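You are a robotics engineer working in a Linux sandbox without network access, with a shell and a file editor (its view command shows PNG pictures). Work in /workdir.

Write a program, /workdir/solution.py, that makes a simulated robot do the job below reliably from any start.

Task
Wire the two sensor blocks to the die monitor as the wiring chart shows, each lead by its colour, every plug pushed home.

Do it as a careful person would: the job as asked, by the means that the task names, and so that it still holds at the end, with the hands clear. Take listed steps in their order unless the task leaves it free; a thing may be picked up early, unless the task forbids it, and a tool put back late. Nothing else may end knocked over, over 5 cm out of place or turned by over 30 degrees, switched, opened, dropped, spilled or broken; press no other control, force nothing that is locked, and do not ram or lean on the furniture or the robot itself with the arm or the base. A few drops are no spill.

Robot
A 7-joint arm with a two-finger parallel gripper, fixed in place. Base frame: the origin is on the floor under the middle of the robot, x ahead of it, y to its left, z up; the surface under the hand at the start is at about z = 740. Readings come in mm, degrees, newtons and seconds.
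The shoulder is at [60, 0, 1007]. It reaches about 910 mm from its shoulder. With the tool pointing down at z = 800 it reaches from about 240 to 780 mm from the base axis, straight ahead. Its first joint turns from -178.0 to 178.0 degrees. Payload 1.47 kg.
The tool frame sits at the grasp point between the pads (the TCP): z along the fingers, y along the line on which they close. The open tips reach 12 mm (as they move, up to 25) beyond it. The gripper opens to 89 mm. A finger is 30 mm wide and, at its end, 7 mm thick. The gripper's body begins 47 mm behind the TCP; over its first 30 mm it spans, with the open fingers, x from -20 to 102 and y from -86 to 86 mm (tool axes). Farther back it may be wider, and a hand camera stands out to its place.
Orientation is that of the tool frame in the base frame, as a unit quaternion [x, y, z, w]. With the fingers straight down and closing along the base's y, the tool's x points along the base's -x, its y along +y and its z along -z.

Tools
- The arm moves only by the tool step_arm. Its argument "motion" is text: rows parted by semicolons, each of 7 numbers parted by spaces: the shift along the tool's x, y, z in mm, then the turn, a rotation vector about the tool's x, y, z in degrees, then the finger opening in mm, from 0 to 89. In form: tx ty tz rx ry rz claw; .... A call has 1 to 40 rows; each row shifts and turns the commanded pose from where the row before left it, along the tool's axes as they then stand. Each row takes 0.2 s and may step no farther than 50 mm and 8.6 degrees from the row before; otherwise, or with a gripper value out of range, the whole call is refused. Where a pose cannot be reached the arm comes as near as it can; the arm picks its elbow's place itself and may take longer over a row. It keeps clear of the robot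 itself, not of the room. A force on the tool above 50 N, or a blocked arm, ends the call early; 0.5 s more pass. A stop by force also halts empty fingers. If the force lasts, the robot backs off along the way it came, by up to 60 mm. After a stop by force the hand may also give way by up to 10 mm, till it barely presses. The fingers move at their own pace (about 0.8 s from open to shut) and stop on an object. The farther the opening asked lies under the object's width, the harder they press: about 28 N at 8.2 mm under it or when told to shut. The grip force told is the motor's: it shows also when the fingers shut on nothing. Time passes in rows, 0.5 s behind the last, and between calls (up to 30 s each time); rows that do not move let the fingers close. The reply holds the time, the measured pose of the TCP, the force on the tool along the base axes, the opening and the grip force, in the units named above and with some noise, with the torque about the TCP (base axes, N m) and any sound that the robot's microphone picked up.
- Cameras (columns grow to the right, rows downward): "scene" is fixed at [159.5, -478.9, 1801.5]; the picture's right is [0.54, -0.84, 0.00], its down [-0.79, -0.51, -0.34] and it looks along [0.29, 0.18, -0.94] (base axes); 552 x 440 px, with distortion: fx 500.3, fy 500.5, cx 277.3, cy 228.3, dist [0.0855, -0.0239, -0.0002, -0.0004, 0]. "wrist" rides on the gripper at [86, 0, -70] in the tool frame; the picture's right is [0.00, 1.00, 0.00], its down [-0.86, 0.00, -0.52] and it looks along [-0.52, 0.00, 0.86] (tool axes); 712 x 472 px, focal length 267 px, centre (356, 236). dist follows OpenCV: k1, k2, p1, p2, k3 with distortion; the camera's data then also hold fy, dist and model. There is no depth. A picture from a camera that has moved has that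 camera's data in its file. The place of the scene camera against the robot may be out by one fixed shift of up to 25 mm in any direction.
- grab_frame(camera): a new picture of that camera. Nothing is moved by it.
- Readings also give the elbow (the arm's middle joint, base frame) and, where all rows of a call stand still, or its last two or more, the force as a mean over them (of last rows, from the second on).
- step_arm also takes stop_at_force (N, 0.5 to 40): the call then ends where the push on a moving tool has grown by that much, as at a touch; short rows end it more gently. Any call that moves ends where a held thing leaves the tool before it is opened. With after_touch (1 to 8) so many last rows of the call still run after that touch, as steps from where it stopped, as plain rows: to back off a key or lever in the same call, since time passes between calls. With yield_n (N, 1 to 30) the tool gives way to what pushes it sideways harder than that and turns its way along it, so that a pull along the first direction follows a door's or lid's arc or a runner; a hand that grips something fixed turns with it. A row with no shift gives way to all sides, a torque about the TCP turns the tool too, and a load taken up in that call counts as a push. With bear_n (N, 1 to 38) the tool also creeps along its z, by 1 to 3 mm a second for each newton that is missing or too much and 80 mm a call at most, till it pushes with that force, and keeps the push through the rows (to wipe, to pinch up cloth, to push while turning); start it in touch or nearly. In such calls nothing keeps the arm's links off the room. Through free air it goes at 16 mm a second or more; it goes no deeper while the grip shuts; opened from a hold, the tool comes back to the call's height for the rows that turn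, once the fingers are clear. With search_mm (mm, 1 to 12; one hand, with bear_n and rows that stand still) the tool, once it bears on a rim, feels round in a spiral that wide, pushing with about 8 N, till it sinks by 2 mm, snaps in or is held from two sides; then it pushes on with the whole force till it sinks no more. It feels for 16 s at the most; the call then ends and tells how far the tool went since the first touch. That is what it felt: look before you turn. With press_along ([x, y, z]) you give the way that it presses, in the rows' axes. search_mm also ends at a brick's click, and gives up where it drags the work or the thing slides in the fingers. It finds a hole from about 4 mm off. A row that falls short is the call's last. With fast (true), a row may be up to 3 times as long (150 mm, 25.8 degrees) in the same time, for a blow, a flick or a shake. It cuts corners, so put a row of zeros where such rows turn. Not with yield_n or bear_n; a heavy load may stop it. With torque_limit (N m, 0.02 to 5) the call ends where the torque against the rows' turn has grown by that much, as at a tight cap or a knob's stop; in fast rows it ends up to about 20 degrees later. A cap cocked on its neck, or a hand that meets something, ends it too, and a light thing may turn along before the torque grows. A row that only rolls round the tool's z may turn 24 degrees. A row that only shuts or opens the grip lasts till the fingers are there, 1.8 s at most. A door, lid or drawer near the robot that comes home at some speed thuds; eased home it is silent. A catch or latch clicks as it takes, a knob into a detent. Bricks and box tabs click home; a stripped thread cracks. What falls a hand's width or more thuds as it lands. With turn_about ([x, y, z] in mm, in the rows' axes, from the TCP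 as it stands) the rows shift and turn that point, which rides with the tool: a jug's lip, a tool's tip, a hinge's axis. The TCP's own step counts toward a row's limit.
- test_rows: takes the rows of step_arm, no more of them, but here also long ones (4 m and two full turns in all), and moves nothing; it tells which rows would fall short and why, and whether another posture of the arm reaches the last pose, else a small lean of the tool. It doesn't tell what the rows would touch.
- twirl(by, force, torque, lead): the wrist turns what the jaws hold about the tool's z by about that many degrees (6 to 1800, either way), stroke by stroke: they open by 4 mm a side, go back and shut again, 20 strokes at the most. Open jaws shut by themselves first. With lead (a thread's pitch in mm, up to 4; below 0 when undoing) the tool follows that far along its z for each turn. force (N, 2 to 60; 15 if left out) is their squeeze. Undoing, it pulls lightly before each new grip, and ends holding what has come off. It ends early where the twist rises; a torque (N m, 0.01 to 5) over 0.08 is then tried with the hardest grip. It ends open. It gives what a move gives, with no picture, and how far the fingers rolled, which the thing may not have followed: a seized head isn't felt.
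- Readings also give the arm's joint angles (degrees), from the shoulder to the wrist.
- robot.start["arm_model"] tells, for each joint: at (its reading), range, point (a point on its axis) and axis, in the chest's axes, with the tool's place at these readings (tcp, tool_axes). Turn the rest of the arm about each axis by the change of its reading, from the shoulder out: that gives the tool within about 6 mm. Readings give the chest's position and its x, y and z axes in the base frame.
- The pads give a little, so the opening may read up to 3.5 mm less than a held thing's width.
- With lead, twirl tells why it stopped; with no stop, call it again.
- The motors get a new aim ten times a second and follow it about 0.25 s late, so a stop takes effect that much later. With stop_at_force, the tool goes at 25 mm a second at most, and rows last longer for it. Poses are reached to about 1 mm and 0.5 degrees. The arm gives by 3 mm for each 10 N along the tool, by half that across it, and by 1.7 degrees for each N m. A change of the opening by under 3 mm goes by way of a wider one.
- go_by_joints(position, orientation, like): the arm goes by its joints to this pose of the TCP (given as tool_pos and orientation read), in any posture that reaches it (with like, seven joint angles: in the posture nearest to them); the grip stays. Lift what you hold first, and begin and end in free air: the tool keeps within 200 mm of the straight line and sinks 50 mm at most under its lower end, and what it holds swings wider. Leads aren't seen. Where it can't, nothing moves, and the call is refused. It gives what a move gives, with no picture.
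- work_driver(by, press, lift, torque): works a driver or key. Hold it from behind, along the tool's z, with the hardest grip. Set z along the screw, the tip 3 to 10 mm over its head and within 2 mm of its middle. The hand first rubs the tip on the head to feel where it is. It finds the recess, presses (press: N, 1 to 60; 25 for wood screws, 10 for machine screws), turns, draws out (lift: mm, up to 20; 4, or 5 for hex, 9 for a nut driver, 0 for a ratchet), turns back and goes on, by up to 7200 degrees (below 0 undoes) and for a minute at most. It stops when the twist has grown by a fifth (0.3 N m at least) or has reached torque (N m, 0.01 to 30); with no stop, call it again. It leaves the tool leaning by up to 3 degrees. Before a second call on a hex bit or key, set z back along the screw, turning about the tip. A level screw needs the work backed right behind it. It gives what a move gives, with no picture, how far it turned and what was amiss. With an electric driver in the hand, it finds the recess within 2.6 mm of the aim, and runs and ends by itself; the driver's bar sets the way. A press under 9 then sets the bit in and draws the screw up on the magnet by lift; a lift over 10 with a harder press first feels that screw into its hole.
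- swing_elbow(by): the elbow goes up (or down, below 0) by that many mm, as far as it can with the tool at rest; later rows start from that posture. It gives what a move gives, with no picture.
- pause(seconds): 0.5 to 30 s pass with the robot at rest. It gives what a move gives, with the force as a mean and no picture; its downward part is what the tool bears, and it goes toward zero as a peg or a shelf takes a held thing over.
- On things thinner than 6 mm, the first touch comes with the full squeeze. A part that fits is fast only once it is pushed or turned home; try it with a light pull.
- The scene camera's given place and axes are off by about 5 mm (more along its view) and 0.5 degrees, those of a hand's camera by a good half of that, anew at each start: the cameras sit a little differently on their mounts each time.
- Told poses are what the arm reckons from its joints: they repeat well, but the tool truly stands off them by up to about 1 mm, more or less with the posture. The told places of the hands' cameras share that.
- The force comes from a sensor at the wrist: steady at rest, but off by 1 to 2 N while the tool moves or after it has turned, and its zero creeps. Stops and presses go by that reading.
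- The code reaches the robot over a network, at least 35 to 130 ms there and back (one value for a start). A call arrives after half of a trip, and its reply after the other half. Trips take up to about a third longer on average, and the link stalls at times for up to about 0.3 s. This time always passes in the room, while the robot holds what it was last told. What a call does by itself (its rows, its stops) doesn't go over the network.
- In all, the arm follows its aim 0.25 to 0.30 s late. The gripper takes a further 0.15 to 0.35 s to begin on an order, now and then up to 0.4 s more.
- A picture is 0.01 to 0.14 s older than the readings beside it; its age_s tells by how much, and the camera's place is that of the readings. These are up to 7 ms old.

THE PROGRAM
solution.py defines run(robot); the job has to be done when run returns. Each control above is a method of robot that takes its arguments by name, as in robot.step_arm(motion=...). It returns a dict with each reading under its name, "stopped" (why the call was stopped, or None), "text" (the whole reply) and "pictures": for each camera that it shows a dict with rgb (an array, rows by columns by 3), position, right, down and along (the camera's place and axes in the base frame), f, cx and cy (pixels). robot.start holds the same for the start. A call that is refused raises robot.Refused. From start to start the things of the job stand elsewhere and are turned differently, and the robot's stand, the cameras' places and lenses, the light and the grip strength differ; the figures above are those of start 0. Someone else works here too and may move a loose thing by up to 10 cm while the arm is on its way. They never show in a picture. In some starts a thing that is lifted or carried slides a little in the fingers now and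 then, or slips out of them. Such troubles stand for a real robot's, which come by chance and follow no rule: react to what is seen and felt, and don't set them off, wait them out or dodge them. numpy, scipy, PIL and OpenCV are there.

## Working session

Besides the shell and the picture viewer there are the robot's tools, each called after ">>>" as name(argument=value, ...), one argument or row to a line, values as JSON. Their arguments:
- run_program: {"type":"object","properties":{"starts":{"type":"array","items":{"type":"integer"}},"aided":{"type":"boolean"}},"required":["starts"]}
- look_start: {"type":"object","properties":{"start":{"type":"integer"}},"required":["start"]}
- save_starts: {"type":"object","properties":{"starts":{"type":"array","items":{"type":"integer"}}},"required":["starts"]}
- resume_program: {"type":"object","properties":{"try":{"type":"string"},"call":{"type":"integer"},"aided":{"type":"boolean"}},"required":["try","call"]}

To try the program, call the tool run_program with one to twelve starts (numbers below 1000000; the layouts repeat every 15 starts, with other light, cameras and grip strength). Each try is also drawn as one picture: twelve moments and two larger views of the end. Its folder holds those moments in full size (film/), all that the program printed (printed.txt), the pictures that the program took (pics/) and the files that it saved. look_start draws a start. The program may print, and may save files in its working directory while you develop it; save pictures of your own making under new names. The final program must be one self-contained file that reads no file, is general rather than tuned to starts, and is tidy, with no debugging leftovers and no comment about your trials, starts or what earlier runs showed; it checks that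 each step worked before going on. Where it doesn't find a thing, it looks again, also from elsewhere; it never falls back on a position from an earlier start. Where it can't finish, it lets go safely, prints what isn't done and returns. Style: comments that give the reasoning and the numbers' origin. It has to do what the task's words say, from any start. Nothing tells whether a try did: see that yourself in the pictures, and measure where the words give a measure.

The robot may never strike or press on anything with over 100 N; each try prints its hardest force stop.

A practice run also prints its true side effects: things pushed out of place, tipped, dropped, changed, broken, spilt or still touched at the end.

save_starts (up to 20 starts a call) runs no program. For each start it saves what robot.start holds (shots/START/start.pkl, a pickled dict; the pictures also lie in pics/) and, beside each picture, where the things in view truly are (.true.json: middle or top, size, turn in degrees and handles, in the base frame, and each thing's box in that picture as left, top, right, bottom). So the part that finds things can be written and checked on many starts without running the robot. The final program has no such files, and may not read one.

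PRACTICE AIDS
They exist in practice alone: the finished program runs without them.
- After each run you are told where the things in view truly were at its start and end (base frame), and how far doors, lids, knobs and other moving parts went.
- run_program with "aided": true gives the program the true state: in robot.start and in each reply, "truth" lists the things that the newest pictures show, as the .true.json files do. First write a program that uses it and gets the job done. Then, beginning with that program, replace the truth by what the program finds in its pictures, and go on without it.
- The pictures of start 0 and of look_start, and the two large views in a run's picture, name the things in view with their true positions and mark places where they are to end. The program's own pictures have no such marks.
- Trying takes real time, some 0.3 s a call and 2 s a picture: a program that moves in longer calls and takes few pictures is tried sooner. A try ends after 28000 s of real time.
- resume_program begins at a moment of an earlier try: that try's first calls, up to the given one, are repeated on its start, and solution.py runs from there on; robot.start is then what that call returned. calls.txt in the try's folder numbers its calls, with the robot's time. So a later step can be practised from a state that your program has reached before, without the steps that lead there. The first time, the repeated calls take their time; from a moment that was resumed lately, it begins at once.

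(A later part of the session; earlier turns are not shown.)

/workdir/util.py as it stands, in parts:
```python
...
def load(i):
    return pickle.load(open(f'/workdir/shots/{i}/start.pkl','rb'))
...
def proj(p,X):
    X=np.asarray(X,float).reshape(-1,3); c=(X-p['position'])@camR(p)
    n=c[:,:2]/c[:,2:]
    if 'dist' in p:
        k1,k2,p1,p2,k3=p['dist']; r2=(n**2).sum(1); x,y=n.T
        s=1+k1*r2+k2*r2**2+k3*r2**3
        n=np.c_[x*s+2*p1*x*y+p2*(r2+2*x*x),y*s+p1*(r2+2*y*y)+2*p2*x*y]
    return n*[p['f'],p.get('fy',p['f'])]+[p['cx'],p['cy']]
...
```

View /workdir/v/a.png

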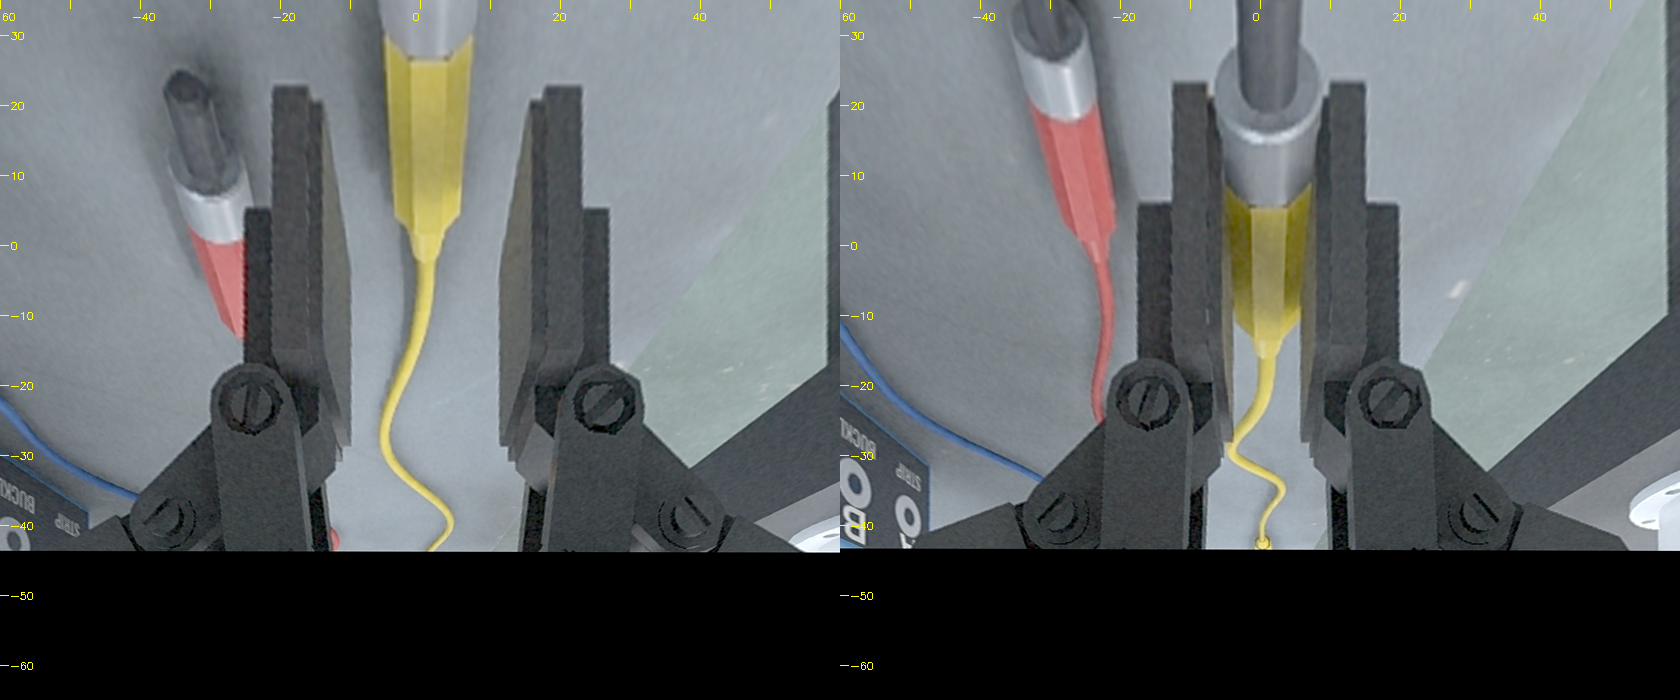

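View /workdir/v/b.png

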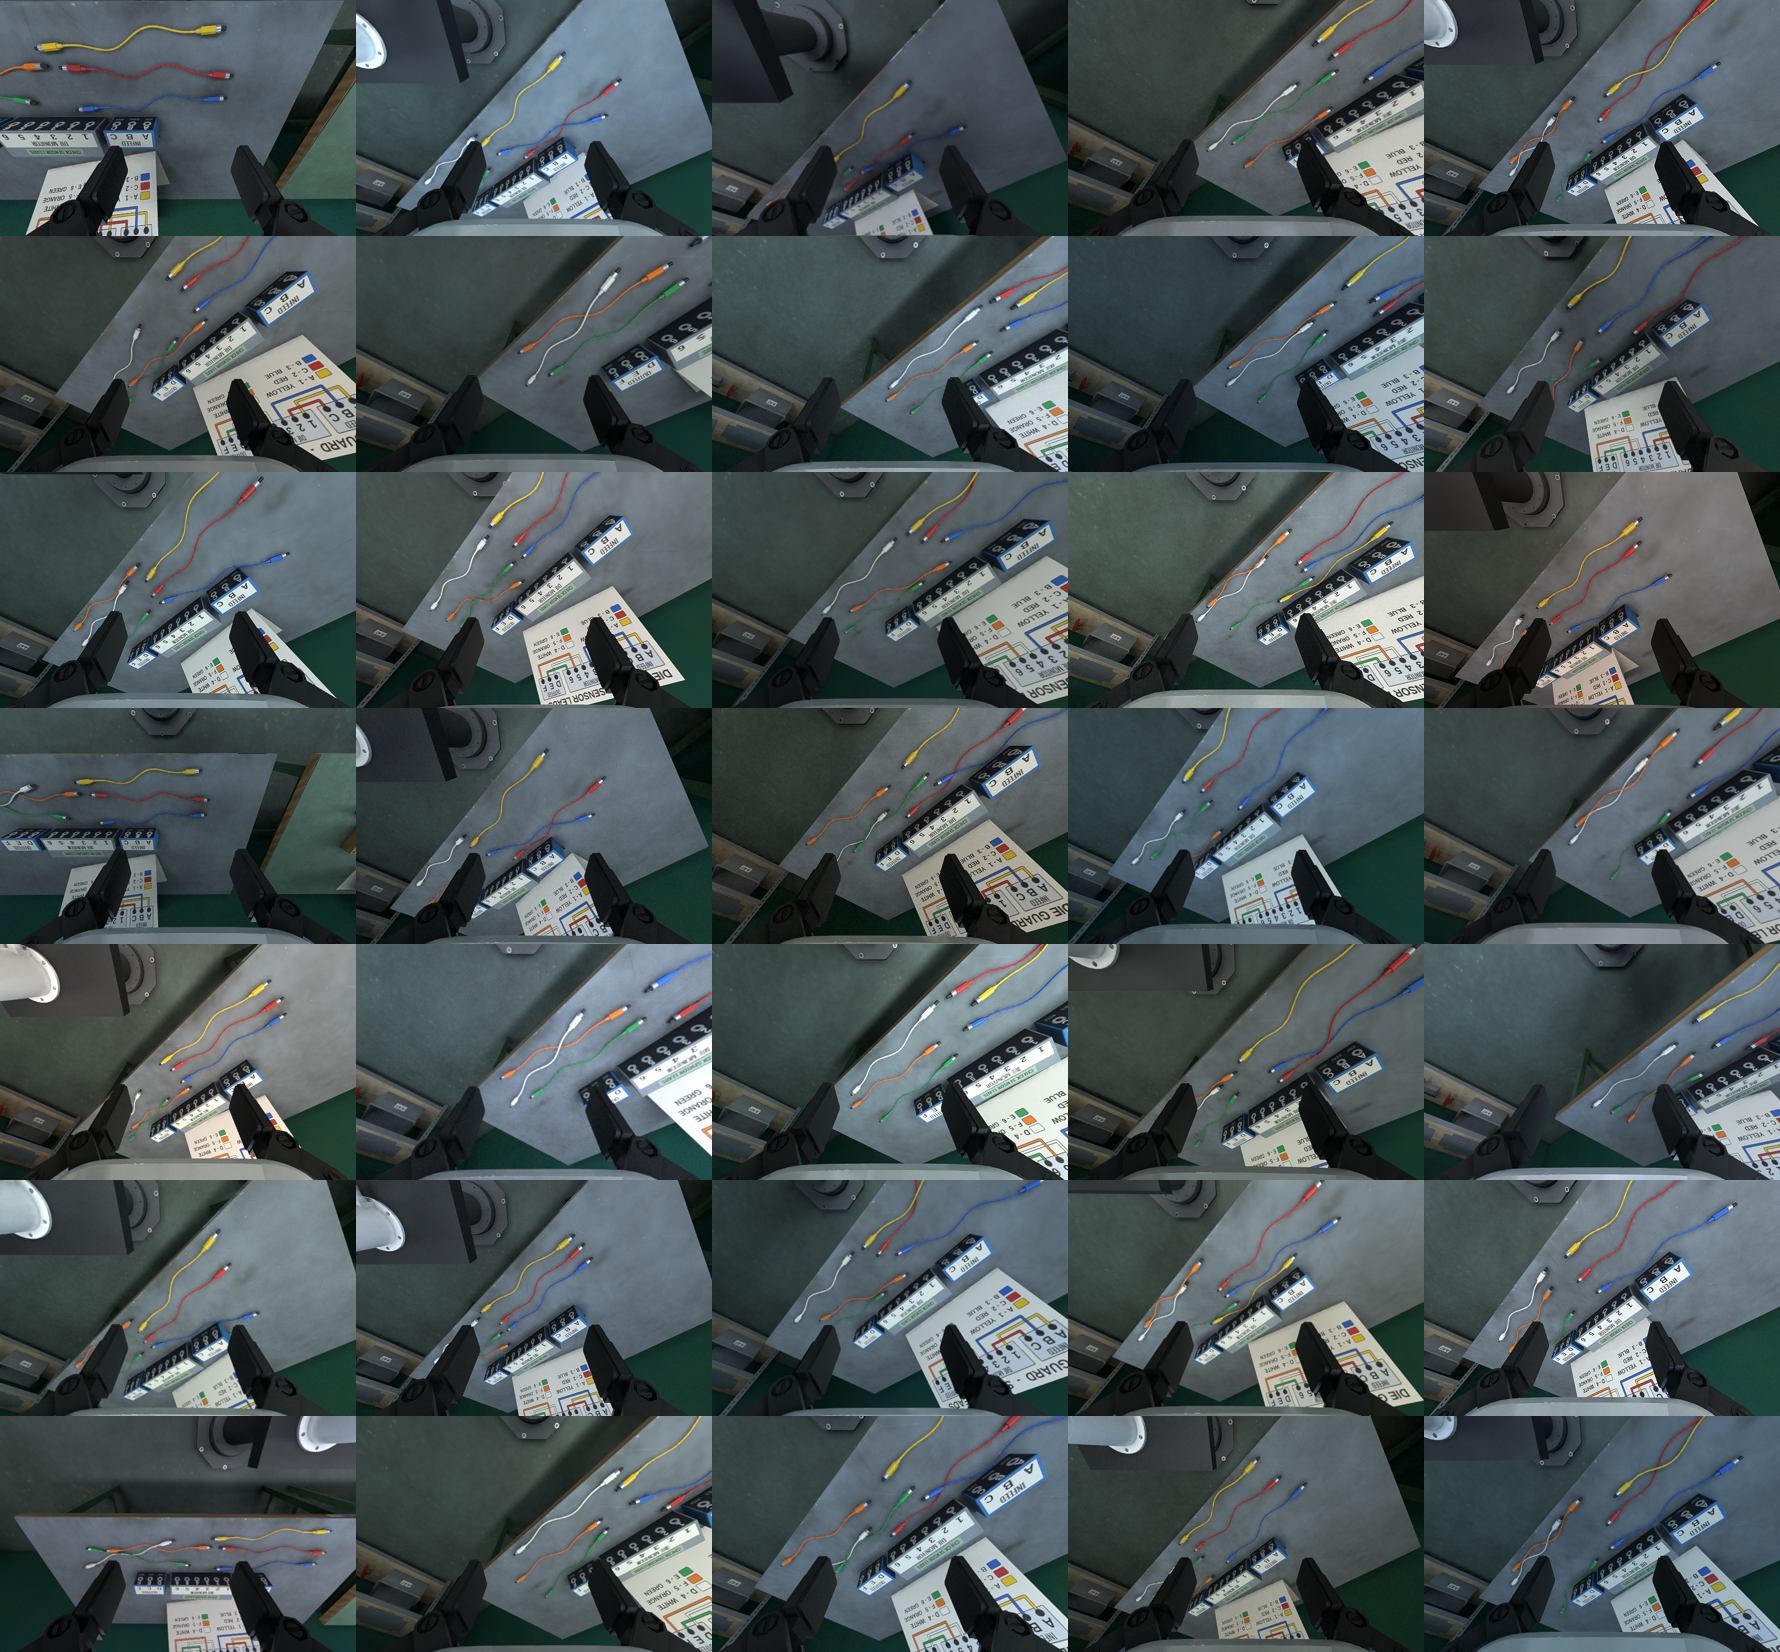

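```bash
cd /workdir; python - <<'E'
from util import *
import colorsys
S={}
for i in range(35):
    d=load(i);p=d['pictures']['wrist'];R=Rot.from_quat(d['orientation']).as_matrix()
    s='%2d %s %s %s %s'%(i,np.round(R.T@(p['position']-d['tool_pos']),1),np.round(R.T@p['along'],3),np.round(R.T@p['right'],3),d['opening'])
    T=json.load(open(f'shots/{i}/pics/000_wrist.true.json'))['things']
    cols={};tab=[]
    for t in T:
        if 'plug' in t['name'] and 'box' in t:
            a=np.radians(t['yaw']+90);e=np.array([np.cos(a),np.sin(a),0]);c=np.array(t['centre'])-10*e+[0,0,2]
            u,v=np.round(proj(p,c)[0]).astype(int)
            if 5<u<706 and 5<v<285:
                cols.setdefault(t['name'].split()[0],[]).append(np.median(p['rgb'][v-1:v+2,u-1:u+2].reshape(-1,3),0))
                u,v=np.round(proj(p,c+25*np.array([e[1],-e[0],0])-[0,0,9])[0]).astype(int)
                if 5<u<706 and 5<v<285: tab.append(np.median(p['rgb'][v-2:v+3,u-2:u+3].reshape(-1,3),0))
    if not tab: print(s);continue
    tb=np.median(tab,0);s+=' tab %s'%tb
    print(s)
    for k,v in cols.items():
        for c in v: S.setdefault(k,[]).append(c/tb)
for k,v in S.items():
    v=np.array(v);print(k,len(v),np.round(np.percentile(v,[5,50,95],axis=0),2).tolist())
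    h=np.array([colorsys.rgb_to_hsv(*c) for c in v]);h[:,0]=(h[:,0]*360+60)%360-60;print('    hsv',np.round(np.percentile(h,[5,25,50,75,95],axis=0).T,2).tolist())
E
```

```text
 0 [ 87.3   0.1 -70.5] [-0.516 -0.     0.856] [-0.001  1.    -0.001] 88.7 tab [81. 91. 97.]
 1 [ 86.   -0.9 -70.4] [-0.518 -0.003  0.855] [-0.     1.     0.003] 88.7 tab [114. 136. 155.]
 2 [ 85.1   0.3 -70.5] [-0.516 -0.002  0.856] [-0.001  1.     0.001] 88.8 tab [48. 54. 61.]
 3 [ 86.8   0.8 -70.6] [-0.516 -0.001  0.856] [-0.  1.  0.] 88.8 tab [ 94. 103. 106.]
 4 [ 86.5  -1.2 -70.6] [-0.516  0.002  0.856] [ 0.001  1.    -0.001] 88.8 tab [ 93. 105. 117.]
 5 [ 87.6  -0.5 -70.8] [-0.518  0.002  0.856] [ 0.002  1.    -0.001] 88.7 tab [91. 97. 99.]
 6 [ 87.2   0.3 -70.7] [-0.516 -0.001  0.857] [-0.001  1.     0.001] 88.8 tab [ 92. 102. 108.]
 7 [ 87.    1.  -70.7] [-0.516 -0.002  0.857] [0.    1.    0.002] 88.9 tab [107. 124. 137.]
 8 [ 85.5   0.4 -70.6] [-0.516 -0.001  0.857] [-0.002  1.     0.   ] 88.8 tab [ 84.  103.5 119.5]
 9 [ 86.9   1.1 -70.2] [-0.518  0.002  0.856] [-0.     1.    -0.002] 88.8 tab [67. 74. 79.]
10 [ 86.9   1.  -70.3] [-0.516 -0.002  0.857] [-0.     1.     0.003] 88.7 tab [ 90. 103. 110.]
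11 [ 85.8  -0.9 -70.6] [-0.518 -0.001  0.855] [-0.  1.  0.] 88.8 tab [110.  118.5 125. ]
12 [ 85.3  -0.5 -70.5] [-0.518  0.001  0.856] [ 0.002  1.    -0.   ] 88.8 tab [80. 90. 94.]
13 [ 87.1  -0.8 -70.8] [-0.516 -0.002  0.856] [-0.     1.     0.002] 88.8 tab [113. 121. 128.]
14 [ 85.4   0.1 -70.5] [-0.518  0.001  0.856] [-0.     1.    -0.001] 88.7 tab [109.5 107.  107.5]
15 [ 84.8   0.3 -70.7] [-0.517 -0.001  0.856] [0.001 1.    0.002] 88.8 tab [64.5 76.  82.5]
16 [ 85.2  -0.5 -70.6] [-0.518  0.001  0.855] [ 0.001  1.    -0.   ] 88.8 tab [ 97. 111. 122.]
17 [ 85.7  -0.7 -70.6] [-0.519  0.001  0.855] [ 0.002  1.    -0.   ] 89.0 tab [89. 97. 98.]
18 [ 86.    1.1 -70.6] [-0.516  0.     0.856] [-0.001  1.    -0.001] 88.8 tab [ 86. 106. 123.]
19 [ 87.7  -0.2 -70.9] [-0.517 -0.001  0.856] [-0.001  1.     0.001] 88.8 tab [ 97.5 108.5 118. ]
20 [ 87.2  -0.4 -70.8] [-0.517  0.     0.856] [-0.  1.  0.] 88.8 tab [131.  132.5 131. ]
21 [ 85.6   0.9 -70.7] [-0.514 -0.     0.858] [-0.  1.  0.] 88.8 tab [131. 147. 163.]
22 [ 88.6   0.2 -69.9] [-0.515 -0.001  0.857] [0.    1.    0.001] 88.8 tab [132. 151. 158.]
23 [ 85.3   0.7 -70.6] [-0.516  0.     0.857] [-0.001  1.    -0.001] 88.8 tab [85.5 94.5 95. ]
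24 [ 87.5  -0.3 -70.7] [-0.517 -0.     0.856] [0. 1. 0.] 88.8 tab [ 94. 110. 127.]
25 [ 84.8  -0.5 -70.9] [-0.517 -0.001  0.856] [-0.001  1.     0.001] 88.8 tab [123. 137. 141.]
26 [ 85.2  -0.1 -70.5] [-0.516 -0.001  0.856] [-0.001  1.     0.   ] 88.8 tab [ 97. 110. 121.]
27 [ 86.6   1.2 -70.5] [-0.517 -0.001  0.856] [-0.002  1.     0.   ] 88.9 tab [ 86.5 101.  110.5]
28 [ 85.8   1.  -70.7] [-0.517 -0.     0.856] [0.001 1.    0.001] 88.7 tab [103.  116.5 121. ]
29 [ 85.    0.2 -70.4] [-0.517  0.001  0.856] [ 0.001  1.    -0.001] 88.8 tab [105.  116.  126.5]
30 [ 87.4   0.4 -70.5] [-0.517  0.002  0.856] [ 0.002  1.    -0.001] 88.8 tab [ 99. 105. 114.]
31 [ 85.2  -0.9 -70.4] [-0.517 -0.001  0.856] [0.    1.    0.001] 88.7 tab [110. 123. 128.]
32 [ 86.3   0.1 -69.9] [-0.517  0.     0.856] [0.001 1.    0.   ] 88.8 tab [ 91.5 105.5 115. ]
33 [ 87.3   0.1 -70.7] [-0.516 -0.001  0.857] [-0.     1.     0.001] 88.7 tab [ 90. 101. 106.]
34 [ 87.2   0.6 -70.7] [-0.518  0.001  0.856] [-0.     1.    -0.001] 88.7 tab [ 71.5  88.5 102.5]
yellow 44 [[1.74, 1.35, 0.26], [2.15, 1.74, 0.54], [2.5, 1.96, 0.76]]
    hsv [[41.82, 43.09, 43.75, 44.81, 47.4], [0.64, 0.7, 0.76, 0.79, 0.85], [1.74, 1.94, 2.15, 2.3, 2.5]]
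red 46 [[1.59, 0.43, 0.4], [1.9, 0.65, 0.6], [2.04, 0.82, 0.77]]
    hsv [[1.19, 1.89, 2.25, 2.61, 3.09], [0.61, 0.65, 0.68, 0.71, 0.75], [1.59, 1.73, 1.9, 1.97, 2.04]]
blue 43 [[0.52, 0.87, 1.53], [0.6, 0.99, 1.68], [0.79, 1.13, 1.9]]
    hsv [[216.84, 218.18, 219.12, 220.18, 221.03], [0.55, 0.59, 0.65, 0.67, 0.69], [1.53, 1.61, 1.68, 1.75, 1.9]]
orange 36 [[1.71, 0.89, 0.33], [2.12, 1.07, 0.45], [2.45, 1.27, 0.69]]
    hsv [[20.28, 21.49, 22.37, 22.82, 24.39], [0.68, 0.75, 0.79, 0.82, 0.84], [1.71, 1.95, 2.12, 2.2, 2.45]]
white 33 [[1.85, 1.71, 1.58], [2.17, 2.03, 1.88], [2.42, 2.27, 2.12]]
    hsv [[20.64, 26.31, 28.48, 30.31, 34.01], [0.1, 0.12, 0.13, 0.15, 0.17], [1.85, 2.08, 2.17, 2.25, 2.42]]
```

```bash
mkdir -p /workdir/src; cd /workdir/src; cat > 10_head.py <<'E'
"""Wire the two sensor blocks to the die monitor as the wiring chart shows.

The hand camera finds the row of boxes, calibrates itself on the socket rings and
reads the chart.  Then, plug by plug: look, grip from above, measure the plug in
the fingers, push it home, and check.  The plug's nose always points to the camera's
side of the hand: that way joint 7 works in the middle of its range.

Lengths are in mm, angles in degrees.  All planning is done in the work frame: its
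origin is on the table under the middle of the monitor's front, x runs into the
sockets, y to the left, z up.  The sizes of boxes, plugs and fingers were measured
in close pictures of the calibrated hand camera.
"""
import itertools
from collections import namedtuple

import cv2
import numpy as np
from scipy import ndimage, optimize
from scipy.spatial.transform import Rotation

# ---------------------------------------------------------------- the things
TABLE_Z = 740.0          # as the task gives it; refined from the sockets' height
SOCKET_Y = dict(zip("ABC123456DEF", (250, 210, 170, 100, 60, 20,
                                     -20, -60, -100, -170, -210, -250)))
SOCKET_Z = 40.0
HOLE_R, RING_R = 4.5, 10.5
BOX_TOP = 72.0
BOXES = ((148, 272, 58), (-126, 126, 88), (-272, -148, 58))   # y from, y to, depth

# Places along a plug, forward from the middle of its coloured body.
TIP, COLLAR, BODY, BOOT_END = 37.0, 25.0, 15.5, -26.0
PLUG_R, NOSE_R, CABLE_R = 7.5, 4.0, 2.4

# Hue bands of the leads once the table's own colour is divided out.
HUES = {"red": (-25, 12), "orange": (12, 33), "yellow": (33, 75),
        "green": (85, 180), "blue": (195, 255)}
COLOURS = (*HUES, "white")

# ---------------------------------------------------------------- the robot
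FINGER_TIP = 25.0        # nearly shut fingers end this far beyond the TCP
FINGER_HALF = 15.0       # half a finger's width
# A finger from its tip up: (height above the tip, thickness outward from the pad).
FINGER_SHAPE = ((0, 7), (16, 7), (17, 13), (37, 13), (43, 19), (50, 22), (57, 33), (72, 34))
CAMERA_AT = np.array([86.0, 0.0, -70.0])
WIDE_OPEN = 89.0


class Trouble(Exception):
    """A step did not work out; the message says what was seen or felt."""


def wrap(angle):
    return (angle + 180.0) % 360.0 - 180.0


def direction(heading):
    return np.array([np.cos(np.radians(heading)), np.sin(np.radians(heading)), 0.0])


def attitude(heading, tilt=0.0, roll=0.0):
    """Tool axes.  With no tilt or roll the fingers point down and the camera's side
    faces `heading`; tilt swings the fingers forward, roll swings them to the left."""
    turn = Rotation.from_euler("ZXY", [heading, roll, -tilt], degrees=True)
    return turn.as_matrix() * [1.0, -1.0, -1.0]


class Frame:
    """A level frame, given by its origin and heading in the base frame."""

    def __init__(self, origin=(0.0, 0.0, TABLE_Z), heading=0.0):
        self.origin, self.heading = np.array(origin, float), float(heading)
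        self.axes = Rotation.from_euler("z", heading, degrees=True).as_matrix()

    def from_base(self, point):
        return (np.asarray(point, float) - self.origin) @ self.axes

    def to_base(self, point):
        return self.axes @ np.asarray(point, float) + self.origin


class View:
    """A picture with its camera's place in a frame.  `mount` corrects the told place:
    a shift and a rotation vector, both in the camera's axes."""

    def __init__(self, picture, frame, mount=np.zeros(6)):
        self.picture, self.rgb = picture, picture["rgb"]
        told = np.array([picture["right"], picture["down"], picture["along"]], float).T
        self.origin = frame.from_base(picture["position"] + told @ mount[:3])
        self.axes = frame.axes.T @ told @ Rotation.from_rotvec(mount[3:], degrees=True).as_matrix()

    def project(self, points):
        """Pixels of points; what lies behind or far beside the view lands outside it."""
        c = (np.asarray(points, float) - self.origin) @ self.axes
        n = np.clip(c[..., :2] / np.maximum(c[..., 2:], 1e-3), -20, 20)
        pic = self.picture
        if "dist" in pic:    # only the radial terms matter at the scene camera's accuracy
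            r2 = np.minimum((n ** 2).sum(-1, keepdims=True), 1.0)
            n = n * (1 + pic["dist"][0] * r2 + pic["dist"][1] * r2 ** 2)
        return n * pic["f"] + [pic["cx"], pic["cy"]]

    def shows(self, points, border=2):
        px = self.project(points)
        return ((px > border) & (px < np.array(self.rgb.shape[1::-1]) - 1 - border)).all(-1)

    def sample(self, points, image=None):
        """The picture (or an image laid over it) at a two-dimensional array of points."""
        px = self.project(points).astype(np.float32)
        image = self.rgb if image is None else image
        return cv2.remap(image.astype(np.float32), px[..., 0], px[..., 1], cv2.INTER_LINEAR)


def level_grid(xs, ys, z):
    return np.stack(np.broadcast_arrays(xs[:, None], ys[None, :], float(z)), -1)


def socket_point(name):
    return np.array([0.0, SOCKET_Y[name], SOCKET_Z])


E
cat > 20_arm.py <<'E'
# ================================================================ moving
class Arm:
    """Moves through poses (x, y, z, heading, tilt, roll) of the work frame.  Headings
    are not wrapped, so the caller decides which way round the wrist turns."""

    def __init__(self, robot):
        self.robot, self.reply = robot, robot.start
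        self.frame, self.mount = Frame(), np.zeros(6)
        self.claw, self.heading = WIDE_OPEN, 0.0
        model = robot.start["arm_model"]
        shoulder, elbow, wrist, flange = (np.array(model["point"][i]) for i in (1, 3, 4, 6))
        self.shoulder = shoulder + robot.start["chest position"]
        self.span = np.linalg.norm(elbow - shoulder) + np.linalg.norm(wrist - elbow)
        tool_z = np.array(model["axis"][6])
        self.hand_length = (model["tcp"] - wrist) @ tool_z
        self.wrist_offset = np.linalg.norm(np.cross(flange - wrist, tool_z))

    @property
    def position(self):
        return self.frame.from_base(self.reply["tool_pos"])

    @property
    def axes(self):
        return self.frame.axes.T @ Rotation.from_quat(self.reply["orientation"]).as_matrix()

    @property
    def pose(self):
        turn = Rotation.from_matrix(self.axes * [1.0, -1.0, -1.0])
        heading, roll, pitch = turn.as_euler("ZXY", degrees=True)
        return np.array([*self.position, self.heading + wrap(heading - self.heading), -pitch, roll])

    def reaches(self, pose, spare=15.0):
        """Whether the wrist's centre stays `spare` short of the stretched arm."""
        tool_z = attitude(*pose[3:])[:, 2]
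        ray = pose[:3] - self.hand_length * tool_z - self.frame.from_base(self.shoulder)
        across = np.linalg.norm(np.cross(ray, tool_z)) - self.wrist_offset
        return np.hypot(ray @ tool_z, across) < self.span - spare

    def bearing(self, point):
        """The heading at which joint 7 stands mid-range with the hand at this point."""
        ray = np.asarray(point)[:3] - self.frame.from_base(self.shoulder)
        return np.degrees(np.arctan2(ray[1], ray[0]))

    def swing_to(self, pose):
        """Go by the joints, into the elbow-up posture with joint 7 mid-range."""
        pose = np.asarray(pose, float)
        turn = Rotation.from_matrix(self.frame.axes @ attitude(*pose[3:]))
        bearing = self.bearing(pose)
        like = [wrap(self.frame.heading + bearing), 0, 0, 115, 0, 65 - pose[4], bearing - pose[3]]
        self.reply = self.robot.go_by_joints(position=self.frame.to_base(pose[:3]).tolist(),
                                             orientation=turn.as_quat().tolist(),
                                             like=[float(a) for a in like])
        self.heading = pose[3]

    def move(self, *poses, step=45.0, turn=8.0, rest=0, **options):
        """Straight legs through the poses, `step` mm and `turn` degrees a row at most.
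        Returns why the arm stopped early, or None."""
        path = [self.pose]
        for goal in poses:
            start, leg = path[-1], np.asarray(goal, float) - path[-1]
            count = int(np.ceil(max(np.linalg.norm(leg[:3]) / step, np.abs(leg[3:]).sum() / turn, 1)))
            path += [start + leg * (k + 1) / count for k in range(count)]
        path += [path[-1]] * rest
        for first in range(0, len(path) - 1, 40):        # a call takes 40 rows
            part, rows = path[first:first + 41], []
            for a, b in zip(part, part[1:]):
                axes = attitude(*a[3:])
                spin = Rotation.from_matrix(axes.T @ attitude(*b[3:])).as_rotvec(degrees=True)
                rows.append([*(axes.T @ (b[:3] - a[:3])), *spin])
            self.heading = (part[0][3] + part[-1][3]) / 2
            self.send(rows, **options)
            self.heading = self.pose[3]
            if self.reply["stopped"]:
                return self.reply["stopped"]
        return None

    def shift(self, offset, **options):
        return self.move(self.pose + [*offset, 0, 0, 0], **options)

    def send(self, rows, **options):
        motion = "; ".join(" ".join(f"{v:.3f}" for v in (*row, self.claw)) for row in rows)
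        self.reply = self.robot.step_arm(motion=motion, **options)

    def grip(self, opening):
        """Set the fingers and wait for them; returns the opening that they reach."""
        self.claw = opening
        self.send([[0] * 6] * 2)
        return self.reply["opening"]

    def look(self, camera="wrist"):
        picture = self.robot.grab_frame(camera=camera)["pictures"][camera]
        return View(picture, self.frame, self.mount if camera == "wrist" else np.zeros(6))


E
cat > 30_row.py <<'E'
# ================================================================ finding the boxes
def row_template(cell, heading):
    """The boxes' tops from above, as brightness and blueness, with their outline."""
    r = np.arange(-int(300 / cell), int(300 / cell) + 1) * cell
    points = level_grid(r, r, 0) @ attitude(heading)
    x, y = points[..., 0], np.abs(points[..., 1])
    block = (y > 148) & (y < 272)
    look = np.zeros(x.shape + (2,), np.float32)
    look[block & (x > 0) & (x < 58)] = (0.0, 1.2)                                  # blue case
    look[(x > 6) & (x < 53) & ((y < 120) | ((y > 155) & (y < 265)))] = (0.7, -0.2)  # labels
    look[(x > 59) & (x < 82) & (y < 75)] = (0.3, -0.3)                              # display
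    look[(x < -1) & (block | (y < 126))] = (-0.6, 0.0)                              # black fronts
    return look, (y < 290) & (x > -10) & (x < np.where(y < 135, 92, 62))


def match_row(view, centre, half, cell, headings):
    """The best normalised correlation of the template with the view laid flat at the
    height of the boxes' tops: (score, x, y, heading)."""
    r = np.arange(-half - 300, half + 300 + cell, cell)
    grid = level_grid(centre[0] + r, centre[1] + r, BOX_TOP)
    log = np.log(view.sample(grid, cv2.GaussianBlur(view.rgb, (0, 0), 0.7)) + 12)
    seen = view.shows(grid)
    if not seen.any():
        return 0.0, *centre, 0.0
    flat = np.dstack([log.mean(2), 1.5 * (log[..., 2] - log[..., 0])])
    flat = np.where(seen[..., None], flat - np.median(flat[seen], 0), 0).astype(np.float32)
    best = (0.0, *centre, 0.0)
    for heading in headings:
        look, outline = row_template(cell, heading)
        look = (look - look[outline].mean(0)) * outline[..., None]
        mask, count = outline.astype(np.float32), outline.sum()
        power, first, second = (cv2.matchTemplate(np.ascontiguousarray(layer), mask, cv2.TM_CCORR)
                                for layer in ((flat ** 2).sum(2), flat[..., 0], flat[..., 1]))
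        spread = power - (first ** 2 + second ** 2) / count + 0.02 * count
        score = cv2.matchTemplate(flat, look, cv2.TM_CCORR) / np.sqrt(spread * (look ** 2).sum())
        i, j = np.unravel_index(score.argmax(), score.shape)
        middle = len(look) // 2
        best = max(best, (float(score[i, j]), *grid[i + middle, j + middle, :2], heading))
    return best


def spot_row(view):
    """The row of boxes anywhere within the arm's reach: (score, x, y, heading)."""
    _, x, y, heading = match_row(view, (0.0, 0.0), 850, 7.0, np.arange(0.0, 360.0, 3.0))
    return match_row(view, (x, y), 20, 2.0, heading + np.arange(-3, 3.1, 0.5))


def ring_pixel(view, name, slack):
    """Where the picture shows the middle of a socket's ring, or None.  The front is
    laid flat around the expected place, then a circle is fitted to the ring's rim."""
    centre, cell = socket_point(name), 0.25
    ray = centre - view.origin
    if not view.shows(centre, 12) or ray[0] < 0.25 * np.linalg.norm(ray):
        return None
    r = np.arange(-14 - slack, 14 + slack + cell, cell)
    patch = view.sample(centre + np.stack(np.broadcast_arrays(0.0, r[None, :], r[:, None]), -1))
    patch = ndimage.gaussian_filter(patch.mean(2), 1.5)
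    half = int(14 / cell)
    radius = np.hypot(*np.mgrid[-half:half + 1, -half:half + 1]) * cell
    ring = ndimage.gaussian_filter(((radius > HOLE_R) & (radius < RING_R)).astype(np.float32), 3)
    _, score, _, corner = cv2.minMaxLoc(cv2.matchTemplate(patch, ring, cv2.TM_CCOEFF_NORMED))
    if score < 0.7:
        return None
    col, row = np.add(corner, half)
    angles = np.radians(np.arange(145, 396, 7))     # the socket's name touches the ring's top
    radii = RING_R + np.arange(-2, 2.01, 0.1)
    spokes = ndimage.map_coordinates(patch, [row + np.outer(np.sin(angles), radii) / cell,
                                             col + np.outer(np.cos(angles), radii) / cell], order=1)
    drop = np.clip(-np.diff(spokes), 0, None) ** 2
    rim = drop @ (radii[1:] + radii[:-1]) / 2 / (drop.sum(1) + 1e-9)
    design = np.c_[np.cos(angles), np.sin(angles), np.ones(len(angles))]
    fit = np.linalg.lstsq(design, rim, rcond=None)[0]
    if np.std(design @ fit - rim) > 0.35 or abs(fit[2] - RING_R) > 1.0:
        return None
    return view.project(centre + [0.0, r[col] + fit[0], r[row] + fit[1]])


def fit_row(pictures, frame, mount, slack):
    """Fit the work frame and the camera's mount to the rings in all the pictures.
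    Returns both, with the number of rings that agree within a millimetre."""
    sightings = []
    for picture in pictures:
        view = View(picture, frame, mount)
        found = {name: ring_pixel(view, name, slack) for name in SOCKET_Y}
        found = {name: px for name, px in found.items() if px is not None}
        if found:
            sightings.append((picture, np.array([socket_point(name) for name in found]),
                              np.array(list(found.values()))))
    if not sightings:
        return frame, mount, 0

    def misses(x):
        out = []
        for picture, points, pixels in sightings:
            view = View(picture, Frame(x[:3], x[3]), x[4:])
            scale = np.linalg.norm(points - view.origin, axis=1)[:, None] / picture["f"]
            out.append((view.project(points) - pixels) * scale)
        return np.concatenate(out)

    def residuals(x):
        # Weak priors: the task gives the mount's error as some 3 mm and 0.3 degrees.
        return np.r_[misses(x).ravel(), x[4:7] / 20, x[7:] / 1.5, (x[2] - TABLE_Z) / 20]

    x = optimize.least_squares(residuals, np.r_[frame.origin, frame.heading, mount],
                               loss="soft_l1", f_scale=0.4).x
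    return Frame(x[:3], x[3]), x[4:], int((np.linalg.norm(misses(x), axis=1) < 1.0).sum())


E
cat > ../dev_survey.py <<'E'
import time,pickle
def run(robot):
    arm=Arm(robot)
    t=time.time()
    s,x,y,h=spot_row(View(robot.start['pictures']['scene'],arm.frame)); print('scene',s,x,y,h,time.time()-t)
    az=np.degrees(np.arctan2(y,x-60))
    arm.frame=Frame((60,0,TABLE_Z),az)
    arm.swing_to([400,0,270,0,45,0])
    v=arm.look(); s,x,y,h=spot_row(View(v.picture,Frame())); print('wrist',s,x,y,h)
    arm.frame,arm.mount,n=fit_row([v.picture],Frame((x,y,TABLE_Z),h),arm.mount,10); print(arm.frame.origin,arm.frame.heading,arm.mount,n)
    pics=[v.picture]
    for pose in ([-40,0,230,0,75,0],[-140,170,120,0,42,0],[-140,-170,120,0,42,0],[-105,-60,140,70,0,0],[-105,60,140,-70,0,0]):
        arm.move(pose,rest=1); pics.append(arm.look().picture); print(np.round(arm.pose,1),arm.reply['joint angles'])
        arm.frame,arm.mount,n=fit_row(pics,arm.frame,arm.mount,6); print(np.round(arm.frame.origin,2),round(arm.frame.heading,2),np.round(arm.mount,2),n)
    tr=[]
    for pose in ([-210,200,250,0,25,0],[-210,-200,250,0,25,0]):
        arm.move(pose,rest=1); r=robot.grab_frame(camera='wrist'); tr.append((r['pictures']['wrist'],r.get('truth')))
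    pickle.dump(dict(frame=(arm.frame.origin,arm.frame.heading),mount=arm.mount,pics=pics,over=tr),open('survey.pkl','wb'))
E
cd ..; cat src/*.py dev_survey.py > solution.py; cat src/*.py > core.py; python - <<'E'
from core import *
from util import load
import time,pickle
for i in range(35):
    d=load(i);t=time.time()
    print(i,np.round(spot_row(View(d['pictures']['scene'],Frame())),2),np.round(spot_row(View(d['pictures']['wrist'],Frame())),2),'%.1f'%(time.time()-t))
E
```

```text
0 [ 6.8e-01  5.6e+02 -2.4e+02  5.0e-01] [ 5.10e-01  5.65e+02 -2.51e+02  3.60e+02] 3.9
1 [  0.72 537.   325.    45.5 ] [  0.68 537.   325.    45.  ] 3.9
2 [  0.66 553.   416.    45.  ] [  0.59 544.   395.    45.  ] 3.8
3 [  0.73 558.   227.    45.  ] [1.500e-01 7.180e+02 4.670e+02 3.035e+02] 3.9
4 [  0.73 425.   434.    45.  ] [  0.71 430.   434.    45.  ] 4.0
5 [  0.65 499.   449.    45.  ] [  0.74 507.   432.    45.  ] 3.9
6 [  0.67 486.   434.    45.  ] [ 3.40e-01  8.03e+02 -6.80e+01  1.35e+02] 3.8
7 [  0.75 535.   408.    45.  ] [4.10e-01 8.65e+02 4.52e+02 1.35e+02] 4.0
8 [  0.74 477.   404.    44.5 ] [4.50e-01 8.75e+02 4.00e+00 1.35e+02] 4.0
9 [4.40e-01 5.84e+02 3.85e+02 4.50e+01] [  0.68 576.   372.    45.  ] 3.9
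10 [  0.67 586.   313.    45.  ] [  0.7 574.  295.   45. ] 4.1
11 [  0.55 500.   367.    45.5 ] [  0.72 507.   362.    45.  ] 3.9
12 [  0.73 502.   437.    45.  ] [  0.72 509.   430.    45.  ] 3.8
13 [  0.7 544.  402.   44.5] [  0.57 537.   395.    45.  ] 3.7
14 [  0.74 595.   378.    45.5 ] [  0.64 581.   364.    45.  ] 3.1
15 [ 6.70e-01  5.89e+02 -2.57e+02  5.00e-01] [ 6.60e-01  5.65e+02 -2.49e+02  5.00e-01] 3.1
16 [  0.72 544.   322.    45.  ] [  0.58 544.   332.    45.5 ] 3.0
17 [4.10e-01 8.20e+01 4.65e+02 4.50e+01] [  0.74 546.   399.    45.  ] 3.3
18 [4.20e-01 5.86e+02 2.29e+02 4.45e+01] [  0.69 574.   218.    44.5 ] 3.6
19 [  0.72 409.   444.    45.  ] [  0.49 429.   434.    44.5 ] 3.6
20 [  0.68 492.   430.    45.  ] [  0.53 499.   434.    45.5 ] 3.4
21 [  0.67 500.   444.    45.  ] [4.10e-01 8.17e+02 6.14e+02 1.40e+02] 3.5
22 [  0.73 535.   397.    45.  ] [3.90e-01 5.32e+02 3.92e+02 4.55e+01] 3.5
23 [  0.73 479.   411.    45.  ] [4.40e-01 4.64e+02 4.02e+02 4.40e+01] 3.4
24 [  0.69 560.   357.    45.  ] [ 3.60e-01  7.73e+02 -4.37e+02  2.25e+02] 3.4
25 [  0.71 574.   285.    45.  ] [  0.64 579.   287.    45.  ] 3.6
26 [  0.69 521.   369.    45.5 ] [  0.69 507.   360.    45.  ] 4.1
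27 [  0.46 430.   145.    45.  ] [  0.73 507.   434.    45.  ] 4.0
28 [  0.71 551.   414.    44.5 ] [  0.72 537.   397.    44.5 ] 4.0
29 [4.60e-01 1.92e+02 8.65e+02 3.15e+02] [  0.7 574.  358.   45. ] 4.0
30 [ 6.90e-01  5.56e+02 -2.35e+02 -5.00e-01] [ 4.400e-01  8.160e+02 -2.700e+01  2.945e+02] 4.0
31 [  0.73 546.   323.    45.  ] [3.70e-01 8.15e+02 4.30e+02 1.35e+02] 3.9
32 [5.30e-01 5.39e+02 3.85e+02 4.40e+01] [  0.7 532.  404.   45. ] 4.1
33 [  0.72 563.   224.    45.5 ] [  0.7 570.  222.   44.5] 4.1
34 [  0.74 432.   444.    45.  ] [  0.68 429.   435.    45.  ] 4.1
```

```bash
cd /workdir; ls; ls src runs; tail -25 solution.py
```

```text
ba.py
base.py
core.py
dev_survey.py
ex1.py
ex2.py
ex3.py
pics
rowf.py
rows.pkl
runs
shots
solution.py
src
start0
util.py
v
runs:
002_start0
003_start0
004_start0

src:
10_head.py
20_arm.py
30_row.py
        return np.r_[misses(x).ravel(), x[4:7] / 20, x[7:] / 1.5, (x[2] - TABLE_Z) / 20]

    x = optimize.least_squares(residuals, np.r_[frame.origin, frame.heading, mount],
                               loss="soft_l1", f_scale=0.4).x
    return Frame(x[:3], x[3]), x[4:], int((np.linalg.norm(misses(x), axis=1) < 1.0).sum())


import time,pickle
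def run(robot):
    arm=Arm(robot)
    t=time.time()
    s,x,y,h=spot_row(View(robot.start['pictures']['scene'],arm.frame)); print('scene',s,x,y,h,time.time()-t)
    az=np.degrees(np.arctan2(y,x-60))
    arm.frame=Frame((60,0,TABLE_Z),az)
    arm.swing_to([400,0,270,0,45,0])
    v=arm.look(); s,x,y,h=spot_row(View(v.picture,Frame())); print('wrist',s,x,y,h)
    arm.frame,arm.mount,n=fit_row([v.picture],Frame((x,y,TABLE_Z),h),arm.mount,10); print(arm.frame.origin,arm.frame.heading,arm.mount,n)
    pics=[v.picture]
    for pose in ([-40,0,230,0,75,0],[-140,170,120,0,42,0],[-140,-170,120,0,42,0],[-105,-60,140,70,0,0],[-105,60,140,-70,0,0]):
        arm.move(pose,rest=1); pics.append(arm.look().picture); print(np.round(arm.pose,1),arm.reply['joint angles'])
        arm.frame,arm.mount,n=fit_row(pics,arm.frame,arm.mount,6); print(np.round(arm.frame.origin,2),round(arm.frame.heading,2),np.round(arm.mount,2),n)
    tr=[]
    for pose in ([-210,200,250,0,25,0],[-210,-200,250,0,25,0]):
        arm.move(pose,rest=1); r=robot.grab_frame(camera='wrist'); tr.append((r['pictures']['wrist'],r.get('truth')))
    pickle.dump(dict(frame=(arm.frame.origin,arm.frame.heading),mount=arm.mount,pics=pics,over=tr),open('survey.pkl','wb'))
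```

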